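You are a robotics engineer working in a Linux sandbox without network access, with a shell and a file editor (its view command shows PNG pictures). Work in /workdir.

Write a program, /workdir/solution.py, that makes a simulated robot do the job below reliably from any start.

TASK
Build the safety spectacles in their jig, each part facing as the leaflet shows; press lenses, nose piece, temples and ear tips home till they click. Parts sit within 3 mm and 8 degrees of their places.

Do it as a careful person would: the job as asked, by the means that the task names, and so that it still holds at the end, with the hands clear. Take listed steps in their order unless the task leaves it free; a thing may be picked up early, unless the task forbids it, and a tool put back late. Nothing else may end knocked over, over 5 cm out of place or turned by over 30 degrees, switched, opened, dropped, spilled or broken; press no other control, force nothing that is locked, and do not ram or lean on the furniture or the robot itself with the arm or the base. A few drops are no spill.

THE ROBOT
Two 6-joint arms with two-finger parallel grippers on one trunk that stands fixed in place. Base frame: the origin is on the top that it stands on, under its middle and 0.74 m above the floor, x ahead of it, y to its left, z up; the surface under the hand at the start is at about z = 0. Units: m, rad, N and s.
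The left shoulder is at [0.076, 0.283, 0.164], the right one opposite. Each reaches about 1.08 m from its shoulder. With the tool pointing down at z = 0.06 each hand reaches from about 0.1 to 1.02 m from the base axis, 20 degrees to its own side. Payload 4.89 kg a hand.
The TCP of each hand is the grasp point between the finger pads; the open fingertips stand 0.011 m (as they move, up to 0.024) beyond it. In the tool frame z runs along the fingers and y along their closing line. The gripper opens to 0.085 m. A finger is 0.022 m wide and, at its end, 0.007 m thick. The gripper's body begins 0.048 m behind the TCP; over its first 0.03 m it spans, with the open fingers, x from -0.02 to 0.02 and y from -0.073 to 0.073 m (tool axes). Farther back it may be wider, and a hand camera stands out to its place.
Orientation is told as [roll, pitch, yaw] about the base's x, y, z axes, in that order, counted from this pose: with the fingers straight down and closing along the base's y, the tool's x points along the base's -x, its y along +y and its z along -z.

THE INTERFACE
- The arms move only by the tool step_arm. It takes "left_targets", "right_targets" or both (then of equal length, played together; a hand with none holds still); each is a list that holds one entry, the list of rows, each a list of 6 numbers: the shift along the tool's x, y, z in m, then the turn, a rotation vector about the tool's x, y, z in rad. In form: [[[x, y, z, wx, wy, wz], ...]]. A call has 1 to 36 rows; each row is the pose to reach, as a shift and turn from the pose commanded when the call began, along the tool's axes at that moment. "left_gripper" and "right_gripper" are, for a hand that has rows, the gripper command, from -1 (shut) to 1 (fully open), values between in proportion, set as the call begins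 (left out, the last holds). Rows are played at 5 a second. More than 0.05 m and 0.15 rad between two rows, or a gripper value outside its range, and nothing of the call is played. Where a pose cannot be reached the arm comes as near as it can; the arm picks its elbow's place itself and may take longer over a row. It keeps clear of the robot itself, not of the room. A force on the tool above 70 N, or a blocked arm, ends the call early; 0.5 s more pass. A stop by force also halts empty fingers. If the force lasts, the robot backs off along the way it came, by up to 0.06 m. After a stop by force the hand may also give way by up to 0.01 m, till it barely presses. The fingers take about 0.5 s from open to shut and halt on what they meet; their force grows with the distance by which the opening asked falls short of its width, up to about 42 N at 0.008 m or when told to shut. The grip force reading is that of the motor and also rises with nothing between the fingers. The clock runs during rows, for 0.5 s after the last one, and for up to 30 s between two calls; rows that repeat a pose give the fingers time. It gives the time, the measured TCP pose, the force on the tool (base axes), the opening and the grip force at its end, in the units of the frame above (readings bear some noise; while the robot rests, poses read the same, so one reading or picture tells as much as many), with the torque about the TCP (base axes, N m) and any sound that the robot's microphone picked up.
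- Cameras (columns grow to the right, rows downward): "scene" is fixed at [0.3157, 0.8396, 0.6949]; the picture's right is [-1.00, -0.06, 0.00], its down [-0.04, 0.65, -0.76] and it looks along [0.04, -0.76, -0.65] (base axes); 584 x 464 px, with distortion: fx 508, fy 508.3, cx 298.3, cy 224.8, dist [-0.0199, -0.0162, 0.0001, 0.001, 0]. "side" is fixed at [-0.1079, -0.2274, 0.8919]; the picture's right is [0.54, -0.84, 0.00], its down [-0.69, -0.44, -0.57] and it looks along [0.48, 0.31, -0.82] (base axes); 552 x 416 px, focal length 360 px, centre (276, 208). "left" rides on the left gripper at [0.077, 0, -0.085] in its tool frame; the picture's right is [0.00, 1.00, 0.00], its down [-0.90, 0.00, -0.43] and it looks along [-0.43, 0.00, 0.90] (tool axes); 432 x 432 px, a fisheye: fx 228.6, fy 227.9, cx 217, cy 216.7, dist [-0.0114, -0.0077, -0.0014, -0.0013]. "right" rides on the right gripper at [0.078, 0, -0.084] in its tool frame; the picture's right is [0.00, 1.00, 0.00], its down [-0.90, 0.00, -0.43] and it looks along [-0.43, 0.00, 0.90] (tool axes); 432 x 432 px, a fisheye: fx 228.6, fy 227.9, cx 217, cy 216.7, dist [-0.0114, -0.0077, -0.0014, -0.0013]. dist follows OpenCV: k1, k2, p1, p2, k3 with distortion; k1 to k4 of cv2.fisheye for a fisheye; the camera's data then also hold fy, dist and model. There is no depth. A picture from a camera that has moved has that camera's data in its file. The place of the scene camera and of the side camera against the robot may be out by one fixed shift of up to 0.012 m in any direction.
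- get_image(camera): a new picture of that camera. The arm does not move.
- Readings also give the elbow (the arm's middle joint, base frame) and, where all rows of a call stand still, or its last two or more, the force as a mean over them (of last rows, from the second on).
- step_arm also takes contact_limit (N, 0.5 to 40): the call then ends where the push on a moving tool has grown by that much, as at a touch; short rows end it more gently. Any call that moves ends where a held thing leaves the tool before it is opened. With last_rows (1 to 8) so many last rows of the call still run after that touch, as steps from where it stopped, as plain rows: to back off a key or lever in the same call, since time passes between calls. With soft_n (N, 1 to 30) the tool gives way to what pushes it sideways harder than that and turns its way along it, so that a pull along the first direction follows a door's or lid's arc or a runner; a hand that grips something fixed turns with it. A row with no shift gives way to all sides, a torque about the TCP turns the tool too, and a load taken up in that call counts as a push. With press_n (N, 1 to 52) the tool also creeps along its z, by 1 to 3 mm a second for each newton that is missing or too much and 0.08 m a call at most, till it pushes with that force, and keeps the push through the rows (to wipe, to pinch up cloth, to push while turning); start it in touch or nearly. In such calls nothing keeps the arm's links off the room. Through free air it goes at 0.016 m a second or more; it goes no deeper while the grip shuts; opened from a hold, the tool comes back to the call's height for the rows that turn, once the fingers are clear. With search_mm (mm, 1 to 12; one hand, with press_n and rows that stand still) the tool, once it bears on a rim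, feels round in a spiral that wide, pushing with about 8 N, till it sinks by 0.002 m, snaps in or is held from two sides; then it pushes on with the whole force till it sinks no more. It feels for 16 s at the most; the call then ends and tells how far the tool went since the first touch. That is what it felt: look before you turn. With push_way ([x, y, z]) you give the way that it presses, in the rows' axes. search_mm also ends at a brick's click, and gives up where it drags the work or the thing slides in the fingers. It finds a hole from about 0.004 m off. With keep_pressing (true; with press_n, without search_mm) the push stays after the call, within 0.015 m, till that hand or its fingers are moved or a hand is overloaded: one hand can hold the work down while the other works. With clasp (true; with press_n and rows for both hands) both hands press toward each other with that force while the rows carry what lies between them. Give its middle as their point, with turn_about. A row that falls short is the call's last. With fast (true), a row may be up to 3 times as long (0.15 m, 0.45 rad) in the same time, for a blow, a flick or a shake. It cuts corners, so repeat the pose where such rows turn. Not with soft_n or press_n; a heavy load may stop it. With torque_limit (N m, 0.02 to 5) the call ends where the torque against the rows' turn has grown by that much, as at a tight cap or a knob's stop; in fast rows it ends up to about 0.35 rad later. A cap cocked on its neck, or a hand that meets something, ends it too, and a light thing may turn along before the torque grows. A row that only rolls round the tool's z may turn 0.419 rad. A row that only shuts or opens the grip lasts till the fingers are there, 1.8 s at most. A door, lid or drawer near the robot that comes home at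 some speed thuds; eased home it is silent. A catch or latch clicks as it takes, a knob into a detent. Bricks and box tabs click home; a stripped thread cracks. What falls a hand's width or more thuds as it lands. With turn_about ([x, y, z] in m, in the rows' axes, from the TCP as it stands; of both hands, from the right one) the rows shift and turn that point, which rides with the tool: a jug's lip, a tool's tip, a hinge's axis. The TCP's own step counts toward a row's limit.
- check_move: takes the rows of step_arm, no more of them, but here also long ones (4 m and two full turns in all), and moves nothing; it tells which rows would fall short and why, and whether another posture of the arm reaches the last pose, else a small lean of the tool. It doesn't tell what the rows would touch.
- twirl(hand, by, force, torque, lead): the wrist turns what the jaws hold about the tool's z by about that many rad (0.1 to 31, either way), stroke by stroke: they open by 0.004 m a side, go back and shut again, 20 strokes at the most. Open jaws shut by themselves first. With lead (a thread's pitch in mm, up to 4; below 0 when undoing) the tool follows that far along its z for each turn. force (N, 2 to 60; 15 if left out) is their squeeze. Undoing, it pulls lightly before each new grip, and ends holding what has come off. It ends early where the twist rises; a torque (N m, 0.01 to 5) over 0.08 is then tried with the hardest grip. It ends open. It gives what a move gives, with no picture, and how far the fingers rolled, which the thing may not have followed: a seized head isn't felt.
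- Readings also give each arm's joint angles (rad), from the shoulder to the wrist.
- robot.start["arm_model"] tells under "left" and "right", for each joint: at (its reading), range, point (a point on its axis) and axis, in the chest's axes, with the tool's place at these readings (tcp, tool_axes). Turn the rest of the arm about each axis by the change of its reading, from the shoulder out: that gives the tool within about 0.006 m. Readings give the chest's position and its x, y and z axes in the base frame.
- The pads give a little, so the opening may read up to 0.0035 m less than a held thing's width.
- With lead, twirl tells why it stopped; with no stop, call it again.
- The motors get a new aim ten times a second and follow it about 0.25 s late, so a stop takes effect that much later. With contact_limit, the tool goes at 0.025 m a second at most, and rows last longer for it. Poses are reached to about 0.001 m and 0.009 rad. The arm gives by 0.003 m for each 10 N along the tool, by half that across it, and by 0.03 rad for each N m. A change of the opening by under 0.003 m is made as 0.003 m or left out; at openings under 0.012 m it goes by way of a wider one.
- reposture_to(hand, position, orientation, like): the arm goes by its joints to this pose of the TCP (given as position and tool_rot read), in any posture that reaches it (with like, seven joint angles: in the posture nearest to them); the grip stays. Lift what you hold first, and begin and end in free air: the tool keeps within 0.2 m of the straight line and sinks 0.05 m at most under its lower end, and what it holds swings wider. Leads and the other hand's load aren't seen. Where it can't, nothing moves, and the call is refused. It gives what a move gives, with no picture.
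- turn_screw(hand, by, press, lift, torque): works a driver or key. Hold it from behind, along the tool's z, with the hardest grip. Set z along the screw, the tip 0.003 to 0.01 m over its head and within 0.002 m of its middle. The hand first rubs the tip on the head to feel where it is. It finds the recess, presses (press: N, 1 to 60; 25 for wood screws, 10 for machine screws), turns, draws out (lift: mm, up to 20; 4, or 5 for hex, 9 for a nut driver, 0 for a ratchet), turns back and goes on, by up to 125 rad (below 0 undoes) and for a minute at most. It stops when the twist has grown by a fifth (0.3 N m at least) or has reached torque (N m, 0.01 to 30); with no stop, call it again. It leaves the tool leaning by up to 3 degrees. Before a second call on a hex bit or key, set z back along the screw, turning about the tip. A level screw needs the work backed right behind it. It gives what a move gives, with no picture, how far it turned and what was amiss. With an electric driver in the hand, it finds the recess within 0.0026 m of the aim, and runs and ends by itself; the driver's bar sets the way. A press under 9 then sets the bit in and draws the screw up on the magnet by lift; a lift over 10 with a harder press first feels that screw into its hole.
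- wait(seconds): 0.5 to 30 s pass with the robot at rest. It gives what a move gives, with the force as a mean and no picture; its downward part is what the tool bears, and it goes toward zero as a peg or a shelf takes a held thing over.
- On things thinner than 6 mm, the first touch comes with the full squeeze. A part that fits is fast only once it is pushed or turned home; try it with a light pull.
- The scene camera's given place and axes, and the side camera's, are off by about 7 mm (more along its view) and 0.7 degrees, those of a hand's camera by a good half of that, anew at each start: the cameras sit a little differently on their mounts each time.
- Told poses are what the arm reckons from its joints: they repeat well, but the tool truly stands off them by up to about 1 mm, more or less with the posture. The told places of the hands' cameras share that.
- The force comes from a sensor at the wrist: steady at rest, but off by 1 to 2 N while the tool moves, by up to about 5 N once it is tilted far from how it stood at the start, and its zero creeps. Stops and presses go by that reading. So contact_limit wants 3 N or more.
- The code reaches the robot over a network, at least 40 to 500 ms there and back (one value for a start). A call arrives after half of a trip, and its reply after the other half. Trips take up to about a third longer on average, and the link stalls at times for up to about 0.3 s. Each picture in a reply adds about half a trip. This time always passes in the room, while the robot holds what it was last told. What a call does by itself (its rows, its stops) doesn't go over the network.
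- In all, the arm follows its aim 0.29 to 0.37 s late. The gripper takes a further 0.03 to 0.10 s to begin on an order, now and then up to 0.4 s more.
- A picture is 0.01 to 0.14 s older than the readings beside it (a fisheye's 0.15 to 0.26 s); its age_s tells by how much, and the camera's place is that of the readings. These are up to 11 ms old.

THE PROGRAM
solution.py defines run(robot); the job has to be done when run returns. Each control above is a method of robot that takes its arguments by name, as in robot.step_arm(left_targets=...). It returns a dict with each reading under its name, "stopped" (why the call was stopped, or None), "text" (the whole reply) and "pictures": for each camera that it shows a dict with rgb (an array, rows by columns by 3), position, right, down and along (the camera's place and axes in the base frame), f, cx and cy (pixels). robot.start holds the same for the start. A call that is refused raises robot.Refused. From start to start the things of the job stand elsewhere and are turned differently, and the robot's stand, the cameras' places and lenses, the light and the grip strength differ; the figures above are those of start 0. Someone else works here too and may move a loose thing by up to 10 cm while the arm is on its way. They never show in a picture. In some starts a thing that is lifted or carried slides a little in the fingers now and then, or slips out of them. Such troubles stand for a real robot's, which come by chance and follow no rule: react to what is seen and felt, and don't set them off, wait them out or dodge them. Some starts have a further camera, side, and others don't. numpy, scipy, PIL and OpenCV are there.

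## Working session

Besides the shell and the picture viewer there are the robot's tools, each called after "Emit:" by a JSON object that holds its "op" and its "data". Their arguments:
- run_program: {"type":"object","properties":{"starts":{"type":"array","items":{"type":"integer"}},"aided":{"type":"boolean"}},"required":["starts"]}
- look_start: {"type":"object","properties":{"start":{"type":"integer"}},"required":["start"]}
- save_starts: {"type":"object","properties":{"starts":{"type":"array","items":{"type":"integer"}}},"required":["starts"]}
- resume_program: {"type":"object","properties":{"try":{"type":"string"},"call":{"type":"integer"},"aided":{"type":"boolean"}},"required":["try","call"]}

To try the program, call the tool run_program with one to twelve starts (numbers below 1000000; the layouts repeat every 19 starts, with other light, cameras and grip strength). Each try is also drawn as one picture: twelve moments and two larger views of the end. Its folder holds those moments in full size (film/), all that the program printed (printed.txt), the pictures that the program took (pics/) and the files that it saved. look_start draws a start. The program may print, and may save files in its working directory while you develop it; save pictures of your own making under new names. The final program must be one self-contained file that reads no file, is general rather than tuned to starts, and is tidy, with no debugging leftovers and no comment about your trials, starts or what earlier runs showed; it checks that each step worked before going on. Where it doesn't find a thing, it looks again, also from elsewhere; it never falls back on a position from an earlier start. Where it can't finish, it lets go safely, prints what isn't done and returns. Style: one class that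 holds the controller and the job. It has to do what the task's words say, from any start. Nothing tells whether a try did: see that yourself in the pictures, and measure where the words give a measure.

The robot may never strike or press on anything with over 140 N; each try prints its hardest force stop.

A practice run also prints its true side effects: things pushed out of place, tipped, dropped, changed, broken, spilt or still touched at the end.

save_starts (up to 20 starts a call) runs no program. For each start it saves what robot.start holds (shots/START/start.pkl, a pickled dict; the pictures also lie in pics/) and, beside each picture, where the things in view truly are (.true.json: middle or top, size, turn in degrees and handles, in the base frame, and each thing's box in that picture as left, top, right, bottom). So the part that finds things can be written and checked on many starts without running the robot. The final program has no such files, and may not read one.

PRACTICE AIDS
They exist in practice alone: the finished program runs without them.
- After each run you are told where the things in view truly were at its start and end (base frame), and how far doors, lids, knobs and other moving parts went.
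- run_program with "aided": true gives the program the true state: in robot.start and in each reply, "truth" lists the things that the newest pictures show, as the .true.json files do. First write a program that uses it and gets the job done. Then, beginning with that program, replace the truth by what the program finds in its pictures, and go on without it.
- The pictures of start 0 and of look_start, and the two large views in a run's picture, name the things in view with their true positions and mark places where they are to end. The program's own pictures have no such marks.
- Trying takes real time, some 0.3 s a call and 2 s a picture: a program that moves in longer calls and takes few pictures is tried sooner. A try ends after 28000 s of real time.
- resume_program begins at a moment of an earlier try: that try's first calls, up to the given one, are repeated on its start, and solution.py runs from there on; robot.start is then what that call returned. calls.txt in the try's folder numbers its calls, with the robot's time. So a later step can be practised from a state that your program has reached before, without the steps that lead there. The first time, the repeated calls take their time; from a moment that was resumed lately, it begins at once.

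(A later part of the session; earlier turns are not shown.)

```bash
cd /workdir && sed -n 270,520p src/30_vision.py
```

```text
    view.open = mask.astype(np.float32)
    return view


def in_jig(T):
    """The frame's pose T, laid level at the jig's height."""
    return shift(T[0, 3], T[1, 3], JIG_HEIGHT) @ turn("z", heading(T))


def find_frame(views):
    rims = [(-71, 71, -21, 21, 1), (-55, -11, -14, 14, -0.5), (11, 55, -14, 14, -0.5), (-7, 7, -21, 1, -0.5),
            (-72, -62, -21, 0, -0.5), (62, 72, -21, 0, -0.5)]
    return in_jig(match_flat(views, "blue", 0.03, [(-80, 80, -30, 30, -0.3)] + rims, range(-180, 180, 6))[1])


def find_leaflet(views):
    edge = [(-240, 240, -18, 30, -1), (-210, 210, 0, 30, 1)]
    return match_flat(views, "solid", 0.0, edge, range(-130, -49, 3))[1] @ turn("x", -27)


def find_plate(views, taken):
    return match_flat(views, "solid", 0.011, [(-100, 100, -85, 85, -2), (-85, 85, -70, 70, 1)],
                      range(0, 180, 4), taken)


def cover(view, things, margin):
    """The pixels that things cover, and those up to margin pixels from them."""
    image = np.zeros(view.open.shape, np.uint8)
    for thing in things:
        image |= silhouette(view, SHAPES[thing.kind], thing.pose)
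    return grown(image, margin)


def grown(image, margin):
    return cv2.dilate(image, np.ones((2 * margin + 1,) * 2, np.uint8))


def shade_view(view, plates):
    """Adds the colour of the smoked shields: cooler than whatever surface lies behind them, and not bright."""
    cool, green, light = (view.maps[name] for name in ("cool", "green", "light"))
    behind = np.zeros(cool.shape, np.uint8)
    for plate in sorted(plates, key=lambda plate: -norm((plate.pose - view.camera)[:3, 3])):
        for piece, surface in zip(SHAPES[plate.kind], SURFACES[plate.kind]):
            behind[silhouette(view, [piece], plate.pose) > 0] = surface
    excess = np.ones_like(cool)
    for surface, (usual, slope) in enumerate(COOLNESS):
        over, own = cool - usual - slope * light, (behind == surface).astype(np.uint8)
        if (own * view.open).sum() > 1500:
            over -= np.clip(np.median(over[own * view.open > 0]), -0.03, 0.03)
        possible = grown(own, 2) | (green > 0.15) * (surface == 0)
        excess = np.where(possible, np.minimum(excess, over), excess)
    smoke = (ramp(excess - 0.3 * np.maximum(green - 0.25, 0), 0.025, 0.06) * ramp(light - excess, 0.45, 0.25)
             * ramp(grown(cool, 2), 0.5, 0.3))
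    closed = cv2.morphologyEx(smoke, cv2.MORPH_CLOSE, cv2.getStructuringElement(cv2.MORPH_ELLIPSE, (21, 21)))
    view.maps["smoke"] = np.where((light > 0.3) & (green < 0.15) & (behind == 0), closed, smoke)


def without(view, colour, explained, blanked):
    """A copy of a view in which explained things have lost a colour and blanked ones don't count."""
    copy = SimpleNamespace(**vars(view))
    copy.maps = view.maps | {colour: view.maps[colour] * (1 - cover(view, explained, 2))}
    copy.open = view.open * (1 - cover(view, blanked, 3))
    return copy


def within(points, boxes, margin):
    inside = np.zeros(len(points), bool)
    for T, half in boxes:
        inside |= (np.abs(apply(inverse(T), points)) < half + margin).all(1)
    return inside


def lumps(views, colour, low, high, step, boxes):
    """The groups of points in space that have a colour in the views and lie outside the boxes."""
    grid = lattice(low, np.add(high, step), step)
    points = grid.reshape(-1, 3)
    rough = votes(views, colour, grid[::3, ::3, ::3] + step, radius=2 * step)[0] > 0.3
    likely = np.flatnonzero(rough[np.ix_(*(np.arange(size) // 3 for size in grid.shape[:3]))])
    likely = likely[votes(views, colour, points[likely])[0] > 0.3]
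    likely = likely[~within(points[likely], boxes, 0.002)]
    share, count = votes(views, colour, points[likely], boxes)
    filled = np.zeros(len(points), bool)
    filled[likely] = share * count > np.maximum(0.65 * count, min(1.4, 0.65 * len(views)))
    labels = ndimage.label(filled.reshape(grid.shape[:3]), np.ones((3, 3, 3)))[0].ravel()
    sizes = np.bincount(labels, minlength=1)[1:]
    return [points[labels == label] for label in np.argsort(-sizes)[:80] + 1 if sizes[label - 1] * step ** 3 > 1.5e-7]


def patch(view, colour, lump, step, boxes):
    """The pixels of a colour that belong to a lump, and those near it in which it could be seen."""
    uv = np.rint(project(view, lump)).astype(int)
    uv = uv[((uv >= 0) & (uv < view.open.shape[::-1])).all(1)]
    near = np.zeros(view.open.shape, np.uint8)
    near[uv[:, 1], uv[:, 0]] = 1
    distance = norm(lump.mean(0) - view.camera[:3, 3])
    away = cv2.distanceTransform(1 - near, cv2.DIST_L2, 3) * distance / view.focal[0]
    shown = (away < 0.03) & (view.open > 0)
    lines = sight_lines(view, np.argwhere(shown)[:, ::-1]) @ view.camera[:3, :3].T
    stop = np.minimum(distance, (view.camera[2, 3] - np.percentile(lump[:, 2], 30)) / np.maximum(-lines[:, 2], 0.05))
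    shown[shown] = ~hidden(view.camera[:3, 3], view.camera[:3, 3] + lines * stop[:, None], boxes)
    return view.maps[colour] * (away < 1.6 * step) * shown, shown


def grazing_planes(view, area, shown):
    """Planes through the camera that touch a patch of pixels from all sides, as (normal, offset)."""
    labels = ndimage.label(area > 0.5)[0]
    sizes = np.bincount(labels[labels > 0], minlength=1)
    uv = np.argwhere((sizes > 0.15 * sizes.max())[labels])[:, ::-1]
    if len(uv) < 8:
        return np.zeros((0, 4))
    lines = sight_lines(view, uv) @ view.camera[:3, :3].T
    sight, *across = np.linalg.svd(lines.mean(0)[None])[2]
    sight = sight * np.sign(sight @ lines[0])
    angle = np.arange(20) * np.pi / 10
    sides = np.column_stack([np.cos(angle), np.sin(angle)]) @ across
    extent = lines @ sides.T / (lines @ sight)[:, None]
    normals = sides - (extent.max(0) + 0.3 / view.focal[0])[:, None] * sight
    u, v = uv[extent.argmax(0)].T
    normals = normals[cv2.erode(shown.astype(np.uint8), np.ones((5, 5), np.uint8))[v, u] > 0]
    return np.column_stack([normals, normals @ view.camera[:3, 3]])


def wedge_in(corners, planes, turns):
    """For each rotation, the place at which the corners touch the planes best, and the misfit."""
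    normals = planes[:, :3]
    wanted = planes[:, 3] - np.concatenate([(normals @ some @ corners.T).max(2)
                                            for some in np.array_split(turns, len(turns) // 500 + 1)])
    solve = np.linalg.pinv(normals).T
    places = wanted @ solve
    for _ in range(3):
        places += np.clip(wanted - places @ normals.T, -0.0015, 0.0015) @ solve
    return places, np.log1p(((wanted - places @ normals.T) / 0.0015) ** 2).mean(1)


def likely_poses(kind, planes):
    """Distinct poses in which a part fits between grazing planes: resting ones, then any."""
    corners = np.concatenate(SHAPES[kind])
    corners = corners[ConvexHull(corners).vertices]
    random = np.random.default_rng(0)
    resting = np.array([(turn("z", yaw) @ rest)[:3, :3] for rest in RESTS[kind] for yaw in range(0, 360, 5)])
    free = Rotation.random(3000, random_state=random).as_matrix()
    for spread in (0.1, 0.04):
        best = free[np.argsort(wedge_in(corners, planes, free)[1])[:150]]
        free = Rotation.from_rotvec(random.normal(0, spread, (1500, 3))).as_matrix() @ np.repeat(best, 10, 0)
    found = []
    for turns in (resting, free):
        places, misfit = wedge_in(corners, planes, turns)
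        for _ in range(5):
            best = misfit.argmin()
            found.append(pose(places[best], turns[best]))
            misfit[np.einsum("nij,ij->n", turns, turns[best]) > 2.75] = np.inf
    return found


def overlap(shape, T, views, patches):
    """The share that a shape's pixels and a lump's pixels have in common."""
    both = either = 1e-6
    for view, (area, shown) in zip(views, patches):
        covered = area[(silhouette(view, shape, T) > 0) & shown]
        scale = norm(T[:3, 3] - view.camera[:3, 3])
        both += scale * covered.sum()
        either += scale * (len(covered) + area.sum() - covered.sum())
    return both / either


def rest_angle(kind, T):
    """Degrees from the nearest of a part's resting poses, and that pose's index."""
    angles = np.degrees(np.arccos(np.clip([rest[2, :3] @ T[2, :3] for rest in RESTS[kind]], -1, 1)))
    return angles.min(), angles.argmin()


def centre(kind, T):
    corners = np.concatenate(SHAPES[kind])
    return apply(T, (corners.min(0) + corners.max(0)) / 2)


def distinct(kind, found):
    """Scored poses of a part, best first, without those that lie on a better one."""
    found = sorted(found, key=lambda one: -one[0])
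    return [(score, T) for rank, (score, T) in enumerate(found)
            if all(norm(centre(kind, T) - centre(kind, better)) > 0.012 for _, better in found[:rank])]


def recognise(kind, lump, step, views, boxes, stands):
    """The pose of a part that explains a lump best, with a score from 0 to 1.

    Stands are poses in which a fixture could be holding it, each with a bonus to its score.
    """
    shape, colour = SHAPES[kind], COLOURS[kind]
    patches = [patch(view, colour, lump, step, boxes) for view in views]
    planes = np.concatenate([grazing_planes(view, *one) for view, one in zip(views, patches)])
    if len(planes) < 16 or np.linalg.svd(planes[:, :3])[1][-1] < 0.3:
        return 0.0, None
    areas = np.array([area.sum() for area, _ in patches])
    best = [views[index] for index in np.argsort(-areas)[:8] if areas[index] > 8]

    def merit(T):
        sunk = ramp(-apply(T, np.concatenate(shape))[:, 2].min(), 0.003, 0.01)
        angle, rest = rest_angle(kind, T)
        return overlap(shape, T, views, patches) + (0.04 if rest else 0.08) * ramp(angle, 20, 5) - 0.3 * sunk

    guesses = [(T, (2, 2, 0.5, 0.5, 0.5, 1), bonus) for T, bonus in stands
               if norm(centre(kind, T) - lump.mean(0)) < 0.03]
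    guesses += [(T, (3, 3, 3, 6, 6, 6), 0.0) for T in sorted(likely_poses(kind, planes), key=merit)[-4:]]
    results = []
    for T, spread, bonus in guesses:
        found = fit(shape, colour, T, best, freedom(T, spread, pose(centre(kind, T))), boxes, (4, 3, 2))
        results.append((0.6 * merit(found.pose) + 0.4 * found.support + bonus, found.pose))
    return max(results, key=lambda result: result[0])


def find_sleeve(views, T, boxes):
    """A score and a pose for a shield on the temple at T, from the stretch in which the temple's blue is hidden."""
    heights = np.arange(0, 116) * MM
    axis = np.column_stack([0 * heights, np.interp(heights, (0.03, 0.088), (-0.001, 0.0025)), heights])
    share, count = votes(views, "blue", apply(T, axis), boxes)
    covered = np.where(count > 0.5, 1 - 2 * share, 0)
    scores = [covered[low + 2:low + 18].mean() - covered[low + 26:low + 36].mean() - 0.004 * low for low in range(80)]
    return max(scores) / 2, T @ shift(z=heights[np.argmax(scores)])


def warmth(views, T):
    """How much redder than blue the top of a plate at T is."""
    points = apply(T, lattice((-0.07, -0.06, 0.012), (0.07, 0.06, 0.012), 0.01).reshape(-1, 3))
    colours = np.concatenate([sample(view.rgb, project(view, points))[sample(view.open, project(view, points)) > 0.9]
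                              for view in views])
    return np.median(np.log((colours[:, 0] + 4) / (colours[:, 2] + 4)))


def find_clutter(views):
    """Boxes round whatever is left standing on the mat in the views."""
    grid = lattice((*TABLE[0], 0.008), (*TABLE[1], 0.2), 0.012)
    share, count = votes(views, "solid", grid, radius=0)
    filled = np.cumprod((share > 0.8) & (count > 1.5), axis=2).sum(2)
    boxes = []
    for i, j in itertools.product(range(0, filled.shape[0], 3), range(0, filled.shape[1], 3)):
        tile = filled[i:i + 3, j:j + 3]
        if (tile > 0).sum() > 1:
            cells = grid[i:i + 3, j:j + 3, 0][tile > 0]
            low, high = cells.min(0) - 0.008, cells.max(0) + (0.008, 0.008, 0.012 * tile.max())
            boxes.append((pose((low + high) / 2), (high - low) / 2))
    return boxes
```

```bash
cd /workdir && sed -n 1,400p src/40_robot.py
```

```text
# ---------------------------------------------------------------- the robot and its job

class SpectacleBuilder:
    """Finds the parts with the hand cameras and builds them into the frame, one by one.

    A step that goes wrong raises RuntimeError; build then looks at the table again and repeats it.
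    """

    def __init__(self, robot):
        self.robot, self.reading = robot, robot.start
        chest = np.array(robot.start["chest position"])
        self.arms = {hand: arm_build(robot.start["arm_model"][hand], chest) for hand in HANDS}
        self.aims = {hand: self.tool(hand) for hand in HANDS}
        self.openings = {hand: WIDEST for hand in HANDS}
        self.mounts = {hand: np.eye(4) for hand in HANDS}
        self.things, self.frame, self.jig, self.held = [], None, None, None
        self.clutter = solids(np.eye(4), [block(300, 900, -900, 900, 0, 268)])
        self.refused, self.mirages = [], []
        self.snapped, self.surveys = False, 0

    # ------------------------------------------------------------ moving

    def tool(self, hand):
        axes = Rotation.from_euler("xyz", self.reading[hand + "_tool_rot"]).as_matrix()
        return pose(self.reading[hand + "_position"], axes) @ DOWN

    def rows(self, hand, poses):
        """Poses as the rows of a call, with turns that run on past half a turn."""
        rows = [untwist(inverse(self.aims[hand]) @ T) for T in poses]
        for before, row in zip(rows, rows[1:]):
            whole = 2 * np.pi * row[3:] / (norm(row[3:]) + 1e-12)
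            row[3:] = min((row[3:] + count * whole for count in (0, -1, 1)), key=lambda one: norm(one - before[3:]))
        return {hand + "_targets": [[row.tolist() for row in rows]]}

    def play(self, hand, poses, **limits):
        """Plays poses as rows and tells whether they ran to their end without a stop."""
        for first in range(0, len(poses), 20):
            some = poses[first:first + 20]
            self.reading = self.robot.step_arm(
                **self.rows(hand, some), **{hand + "_gripper": 2 * self.openings[hand] / WIDEST - 1}, **limits)
            self.snapped |= "snap" in self.reading["text"]
            short = "out of reach" in self.reading["text"] and gap(self.tool(hand), some[-1])[0] > 0.003
            self.aims[hand] = self.tool(hand) if self.reading["stopped"] or short else some[-1]
            self.check_hold()
            if self.reading["stopped"]:
                return False
            if short:
                raise RuntimeError(f"the {hand} hand cannot get there")
        return True

    def check_hold(self):
        plan = self.held
        if plan and not self.snapped and (self.reading[plan.hand + "_width"] < 0.5 * plan.width
                                          or "left the tool" in (self.reading["stopped"] or "")):
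            self.forget(plan.part)
            self.held = None
            raise RuntimeError(f"the {plan.part.kind} slipped out of the fingers")

    def move(self, hand, poses):
        """Plays poses in free air and checks that the tool arrives."""
        done = self.play(hand, poses + poses[-1:] * 2)
        distance, angle = gap(self.tool(hand), poses[-1])
        if distance > 0.003:
            self.aims[hand] = self.tool(hand)
        if not done or distance > 0.015 or angle > 3:
            raise RuntimeError(f"the {hand} hand was held up on its way")

    def line(self, hand, T, stride=0.015):
        self.move(hand, straight(self.aims[hand], T, stride))

    def rise(self, hand, height, stride=0.01):
        self.line(hand, shift(z=height) @ self.aims[hand], stride)

    def feel(self, hand, T, stride, force=4):
        """Moves straight to T and tells whether a touch ended the move before."""
        return not self.play(hand, straight(self.aims[hand], T, stride) + [T], contact_limit=force)

    def descend(self, hand, T, height):
        """Goes from where the tool reads to a height over T; the way down takes up the joints' play."""
        self.aims[hand] = self.tool(hand)
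        self.play(hand, straight(self.aims[hand], shift(z=height) @ T, 0.005))

    def set_fingers(self, hand, opening):
        if opening != self.openings[hand]:
            self.openings[hand] = opening
            self.play(hand, [self.aims[hand]] * 3)

    # ------------------------------------------------------------ keeping clear

    def boxes(self, *skipped):
        """Boxes round all that is known to stand on the table."""
        return [box for thing in self.things if not any(thing is other for other in skipped)
                for box in solids(thing.pose, BULK[thing.kind])]

    def body(self, hand, T, opening):
        return np.concatenate([link_balls(posture(self.arms[hand], T).links), carry(T, hand_balls(opening))])

    def space(self, hand, *skipped, other_at=None):
        """What a hand has to keep clear of, with the other hand at other_at or where it is."""
        other = OTHER[hand]
        table = solids(np.eye(4), [block(-100, 1200, -1200, 1200, -100, 0)])
        return SimpleNamespace(
            hand=hand, pack=packed(table + TRUNK + self.clutter + self.boxes(*skipped)),
            other=self.body(other, self.aims[other] if other_at is None else other_at, self.openings[other]))

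    def room(self, space, T, balls):
        """How much nearer to anything a hand's balls at T and its arm might be; below zero if too near."""
        arm = posture(self.arms[space.hand], T)
        if arm.room < 0 or any(hand == space.hand and norm((T - bad)[:3, 3]) < 0.012 and norm(T - bad) < 0.3
                               for hand, bad in self.refused):
            return -0.05
        hand, wrist, upper = carry(T, balls), link_balls(arm.links[5:]), link_balls(arm.links[2:5])
        moving = np.concatenate([hand[hand[:, 3] > 0.005], wrist])
        return min(clearance(hand, space.pack), clearance(np.concatenate([wrist, upper]), space.pack) - 0.003,
                   apart(moving, link_balls(arm.links[:3])) - 0.028, clearance(moving, POLE_PACK) - 0.026,
                   apart(np.concatenate([moving, upper]), space.other) - 0.03, 0.2 * (arm.room - 0.04))

    def route(self, space, end, balls):
        """Poses that lead a hand to end, clear of everything and permitted by the robot, or None."""
        arm, start = self.arms[space.hand], self.aims[space.hand]
        ends = [(T[:3, 3], self.room(space, T, balls)) for T in (start, end)]

        def needed(T):
            return min([0.012] + [room - 0.001 + max(0.12, -12 * room) * max(0, norm(T[:3, 3] - place) - 0.02)
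                                  for place, room in ends])

        def through(*stops):
            way = [stops[0]]
            for stop in stops[1:]:
                if max(gap(way[-1], stop)) > 1e-4:
                    way += swing(arm, way[-1], stop)[:-1] + [stop]
            fine = [T for before, after in zip(way, way[1:]) for T in straight(before, after, 0.02)]
            clear = all(self.room(space, T, balls) >= needed(T) for first in (2, 0, 1, 3) for T in fine[first::4])
            return way if clear else None

        def ways():
            top = max(start[2, 3], end[2, 3])
            for height in (top, top + 0.04, top + 0.09, max(top, 0.26), max(top, 0.34)):
                yield through(start, *(shift(z=height - T[2, 3]) @ T for T in (start, end)), end)
            random, trees = np.random.default_rng(len(self.refused)), ([[start]], [[end]])
            for side in (0, 1) * 100:
                branch = trees[side][-1 - int(len(trees[side]) * random.random() ** 2)]
                outward = (0.36, -0.15 * arm.side, 0.3) - branch[-1][:3, 3]
                step = [*(random.normal(0, 0.04, 3) + 0.6 * random.random() * outward),
                        *random.normal(0, 0.25, 3) * random.integers(2)]
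                if leg := through(branch[-1], nudge(branch[-1], step)):
                    trees[side].append(branch + leg[1:])
                    other = min(trees[1 - side], key=lambda way: norm(way[-1] - leg[-1]) - 0.02 * len(way))
                    if link := through(leg[-1], other[-1]):
                        yield (trees[side][-1] + link[1:] + other[-2::-1])[::1 - 2 * side]

        if ends[1][1] < -0.002:
            return None
        found = (way[1:] or [end] for way in ways() if way)
        return next((way for way in itertools.islice(found, 6) if self.permitted(space.hand, way)), None)

    def permitted(self, hand, poses):
        """Asks the robot whether it would play poses, and remembers the first that it would not."""
        poses = poses[::-1][::len(poses) // 37 + 1][::-1]
        refusal = re.search(r"row (\d+):", self.robot.check_move(**self.rows(hand, poses))["text"])
        if refusal:
            self.refused.append((hand, poses[int(refusal[1]) - 1]))
        return not refusal

    def travel(self, hand, T, required=True):
        """Takes a hand, with what it holds, to T by a clear way and tells whether there was one."""
        space, balls = self.space(hand), hand_balls(self.openings[hand])
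        if self.held and self.held.hand == hand:
            points = apply(inverse(self.held.tool), skin(self.held.part.kind)[::5])
            balls = np.concatenate([hand_balls(self.held.width), np.pad(points, ((0, 0), (0, 1)))])
            space = self.space(hand, self.held.part)
        way = self.route(space, T, balls)
        if way is None and required:
            raise RuntimeError(f"no clear way for the {hand} hand")
        if way is not None:
            self.move(hand, way)
        return way is not None

    def parking(self, hand, part=None):
        """Where a hand waits while the other one deals with a part."""
        near = part and norm((centre(part.kind, part.pose) - self.arms[hand].base)[:2]) < 0.33
        return (TUCKED if near else PARKED)[hand]

    def park(self, hand, part=None):
        T = self.parking(hand, part)
        if gap(self.aims[hand], T)[0] > 0.02 and not self.travel(hand, T, required=False):
            self.travel(OTHER[hand], PARKED[OTHER[hand]])
            self.travel(hand, T)

    # ------------------------------------------------------------ looking

    def look(self, hand):
        """A view from a hand's camera; fingers that hold a part are left to screens."""
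        picture = self.robot.get_image(camera=hand)["pictures"][hand]
        balls = {side: self.body(side, self.tool(side), self.reading[side + "_width"]) for side in HANDS}
        if self.held:
            balls[self.held.hand] = balls[self.held.hand][balls[self.held.hand][:, 3] > 0.005]
        view = make_view(picture, np.concatenate([TRUNK_BALLS, *balls.values()]))
        view.hand = hand
        self.settle([view])
        return view

    def screens(self, *skipped):
        """Boxes round all that may hide something from a camera."""
        fingers = solids(self.tool(self.held.hand), finger_blocks(self.held.width)) if self.held else []
        return self.boxes(*skipped) + TRUNK + fingers

    def settle(self, views):
        """Brings views into line with what is known of the cameras and the plates."""
        for view in views:
            seat_view(view, self.mounts[view.hand])
            shade_view(view, self.all_of("jig", "holder", "lens rest"))

    def all_of(self, *kinds, built=None):
        return [thing for thing in self.things if thing.kind in kinds and built in (None, thing.seat is not None)]

    def add(self, kind, T):
        self.things.append(SimpleNamespace(kind=kind, pose=T, seat=None, score=1.0))
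        return self.things[-1]

    def forget(self, part):
        self.things = [thing for thing in self.things if thing is not part]

    def look_round(self, hand, thing, count, earlier=(), face=None, distance=0.13, slants=(12, 32, 50)):
        """Close views of a thing from well spread directions, by choice along the axis face."""
        self.set_fingers(hand, WIDEST)
        space, balls, screens = self.space(hand), hand_balls(WIDEST), self.screens(thing)
        target, points = centre(thing.kind, thing.pose), skin(thing.kind)
        points = apply(thing.pose, points[::len(points) // 60])
        options, views = [], []
        for yaw, slant, farther in itertools.product(range(-180, 180, 30), slants, (0, 0.05, 0.11)):
            T = hand_pose(target, yaw, slant - 17)
            back = apply(turn("z", yaw) @ turn("y", -slant), (0, 0, 1.0))
            T[:3, 3] += back * (distance + farther) - T[:3, :3] @ CAMERA
            if self.room(space, T, balls) > 0.012:
                blocked = hidden(apply(T, CAMERA), points, screens).mean()
                facing = 0 if face is None else min(abs(back @ face), 0.6)
                options.append((T, back, facing - 5 * farther - 1.5 * blocked))
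        seen_from = [view.camera[:3, 3] - target for view in earlier]

        def worth(option):
            T, back, merit = option
            novelty = min([1.1] + [np.arccos(np.clip(back @ way / norm(way), -1, 1)) for way in seen_from])
            rolls = [posture(self.arms[hand], one).joints[5] for one in (T, self.aims[hand])]
            return merit + novelty - 0.05 * abs(rolls[0] - rolls[1])

        for _ in range(count + 6):
            if options and len(views) < count:
                T, back, _ = options.pop(int(np.argmax([worth(option) for option in options])))
                if self.travel(hand, T, required=False):
                    views.append(self.look(hand))
                    seen_from.append(back)
        return views

    def overview(self):
        """Views of the whole table from above by both hands, from other places each time."""
        views, aside = [], (0.0, 0.04, -0.04)[self.surveys % 3]
        self.surveys += 1
        for hand in sorted(HANDS, key=lambda hand: self.aims[hand][2, 3]):
            self.park(OTHER[hand])
            side = -self.arms[hand].side
            for x, y, yaw, lean in ((0.36, 0.36, 0, -15), (0.27, 0.1, -20, -5), (0.42, 0.1, -165, -8),
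                                    (0.42, 0.3, -135, -12)):
                T = hand_pose((x + aside / 2, side * (y - aside), 0.3), side * (yaw + 400 * abs(aside)), lean)
                if self.travel(hand, T, required=False):
                    self.set_fingers(hand, WIDEST)
                    views.append(self.look(hand))
        return views

    def calibrate(self, hand, views):
        """Finds how a camera sits on its hand, from its views of the frame."""
        views = [view for view in views if view.hand == hand]
        shape, T = SHAPES["frame"], self.frame.pose
        found = fit(shape, "blue", T, views, freedom(T, (15, 15, 0, 0, 0, 5)), (), (14, 10, 7, 5, 3, 2, 2),
                    [0.005, 0.005, 0.01, 0.01, 0.01, 0.01])
        self.note("calib", found, self.frame)
        if found.support < 0.4:
            raise RuntimeError(f"the {hand} camera does not see the frame clearly")
        self.mounts[hand] = self.mounts[hand] @ found.mount
        self.place_frame(found.pose)
        self.settle(views)

    def place_frame(self, T):
        self.frame.pose, self.jig.pose = T, T @ shift(z=-JIG_HEIGHT)
        for thing in self.things:
            if thing.seat is not None:
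                thing.pose = T @ thing.seat

    def get_bearings(self):
        """Finds the frame, calibrates both cameras on it and takes stock of the table."""
        self.things = []
        views = self.overview()
        self.frame, self.jig = self.add("frame", np.eye(4)), self.add("jig", np.eye(4))
        for hand in HANDS:
            own = [view for view in views if view.hand == hand]
            rough = find_frame(own)
            either = [fit(SHAPES["frame"], "blue", T, own, freedom(T, (20, 20, 10, 0, 0, 5)), (), (8, 5, 3))
                      for T in (rough, rough @ turn("z", 180))]
            self.frame.pose = in_jig(max(either, key=lambda found: found.support).pose)
            self.calibrate(hand, own)
        self.take_stock(views)
        for hand in HANDS[::-1]:
            self.park(OTHER[hand])
            views += self.look_round(hand, self.frame, 4, distance=0.125)
            self.calibrate(hand, views)
        self.take_stock(views)

    def take_stock(self, views):
        """Finds the leaflet, the plates, the loose parts and other obstacles in views of the table."""
        earlier = self.all_of(*HOLDS, built=False)
        self.things = [self.frame, self.jig] + self.all_of(*HOLDS, built=True)
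        leaflet = self.add("leaflet", find_leaflet(views))
        taken = solids(self.jig.pose, BULK["jig"][:1])
        taken += solids(leaflet.pose @ turn("x", 27), [block(-220, 220, 0, 400, 0, 1)])
        plates = []
        for _ in range(3):
            score, T = find_plate(views, taken)
            found = fit(SHAPES["holder"][:1], "solid", T, views, freedom(T, (5, 5, 0, 0, 0, 3)), self.boxes())
            plates.append((score + found.support, found.pose))
            taken += solids(T, BULK["holder"][:1])
        plates = [T for _, T in sorted(plates, key=lambda plate: -plate[0])[:2]]
        for kind, T in zip(("lens rest", "holder"), sorted(plates, key=lambda T: warmth(views, T))):
            self.add(kind, self.facing_on(T))
        self.settle(views)
        for kind in ("lens", "ear tip", "nose piece", "temple", "side shield"):
            wanted = sum(step == kind for step, _ in STEPS) - len(self.all_of(kind))
            if wanted:
                found = self.search(kind, views, (*TABLE[0], 0.002), TABLE[1], 0.004)
                found = distinct(kind, found + [(0.45, part.pose) for part in earlier if part.kind == kind])
                found = [(score - 0.3 * sum(step == kind and norm(centre(kind, T) - place) < 0.02
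                                            for step, place in self.mirages), T) for score, T in found]
                for score, T in sorted(found, key=lambda one: -one[0])[:wanted]:
                    self.add(kind, T).score = score
        self.clutter = find_clutter([without(view, "solid", self.things, ()) for view in views]) + self.backdrop()

    def backdrop(self):
        """A box over all that lies behind the leaflet, where the hands have nothing to do."""
        return solids(shift(x=self.all_of("leaflet")[0].pose[0, 3]), [block(190, 700, -900, 900, 0, 330)])

    def facing_on(self, T):
        """Of the two headings of a thing that looks alike from both ends, that nearer to the frame's."""
        return T if T[:3, 0] @ self.frame.pose[:3, 0] > 0 else T @ turn("z", 180)

    def search(self, kind, views, low, high, step, skipped=None):
        """Scored poses, best first, at which the views show a part that is not known yet."""
        colour = COLOURS[kind]
        akin = [thing for thing in self.things if thing is not skipped and COLOURS.get(thing.kind) in AKIN[colour]]
        views = [without(view, colour, akin, self.all_of("leaflet")) for view in views]
        boxes = self.screens(skipped)
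        sockets = [holder.pose @ socket for holder in self.all_of("holder") for socket in SOCKETS.get(kind, ())]
        stands = [(T @ turn("z", yaw), bonus) for T in sockets for yaw, bonus in ((0, 0.1), (180, 0.05))]
        stands += [(skipped.pose, 0.0)] if skipped else []

        def inside(T):
            return ((T[:2, 3] > low[:2]) & (T[:2, 3] < high[:2])).all()

        standing = [apply(T, skin(kind)[::4]) for T in sockets if inside(T)]
        likely = [lump for lump in lumps(views, colour, low, (*high[:2], TALLEST[kind]), step, boxes)
                  if np.ptp(lump, axis=0).max() < 0.05 + np.ptp(skin(kind), axis=0).max()
                  and (kind == "temple" or self.supported(kind, lump))
                  and all(norm((lump.mean(0) - arm.base)[:2]) > 0.1 for arm in self.arms.values())]
        found = [recognise(kind, lump, step, views, boxes, stands) for lump in likely[:16] + standing]
        if kind == "side shield":
            found += [find_sleeve(views, temple.pose, self.screens(skipped, temple))
                      for temple in self.all_of("temple", built=True) if inside(temple.pose)
                      and all(gap(temple.pose, other.pose)[0] > 0.01 for other in self.all_of(kind, built=True))]
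        return distinct(kind, [(score, T) for score, T in found
                               if score > 0.3 and self.supported(kind, apply(T, skin(kind)))])

    def supported(self, kind, points):
        """Whether a part's points reach down to the table or a fixture, or else hang on a temple."""
        temples = [box for temple in self.all_of("temple") for box in solids(temple.pose, BULK["temple"])]
        return points[:, 2].min() < 0.048 or kind != "temple" and within(points, temples, 0.006).any()

    def examine(self, hand, part):
        """Measures a loose part in close views, which it returns."""
        kind, middle, views = part.kind, centre(part.kind, part.pose), []
        face = part.pose[:3, 0] if kind in ("side shield", "temple", "ear tip") else None
        reach, distance = (0.075, 0.17) if kind == "temple" else (0.05, 0.13)
        for count in (3, 2):
            views += self.look_round(hand, part, count, views, face, distance)
            found = self.search(kind, views, (*(middle[:2] - reach), 0.001), middle + reach, 0.0025, part)
            found = [(score - 4 * norm(centre(kind, T) - middle), score, T) for score, T in found if score > 0.55]
            if found:
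                _, part.score, part.pose = max(found, key=lambda one: one[0])
                self.refine(part, views)
                return views
        self.forget(part)
        self.mirages.append((kind, middle))
        raise RuntimeError(f"the {kind} is not where it was seen")

    def refine(self, part, views):
        """Fits a loose part's pose closely to views; one that is all but level is taken to rest on its support."""
        kind, T = part.kind, part.pose
        middle, (angle, rest) = pose(centre(kind, T)), rest_angle(kind, T)
        if angle < 5:
            T = middle @ twist([0, 0, 0, *np.cross(T[:3, :3] @ RESTS[kind][rest][2, :3], (0, 0, 1))]) @ inverse(middle) @ T
        lean = 0.3 if angle < 5 else 4
```

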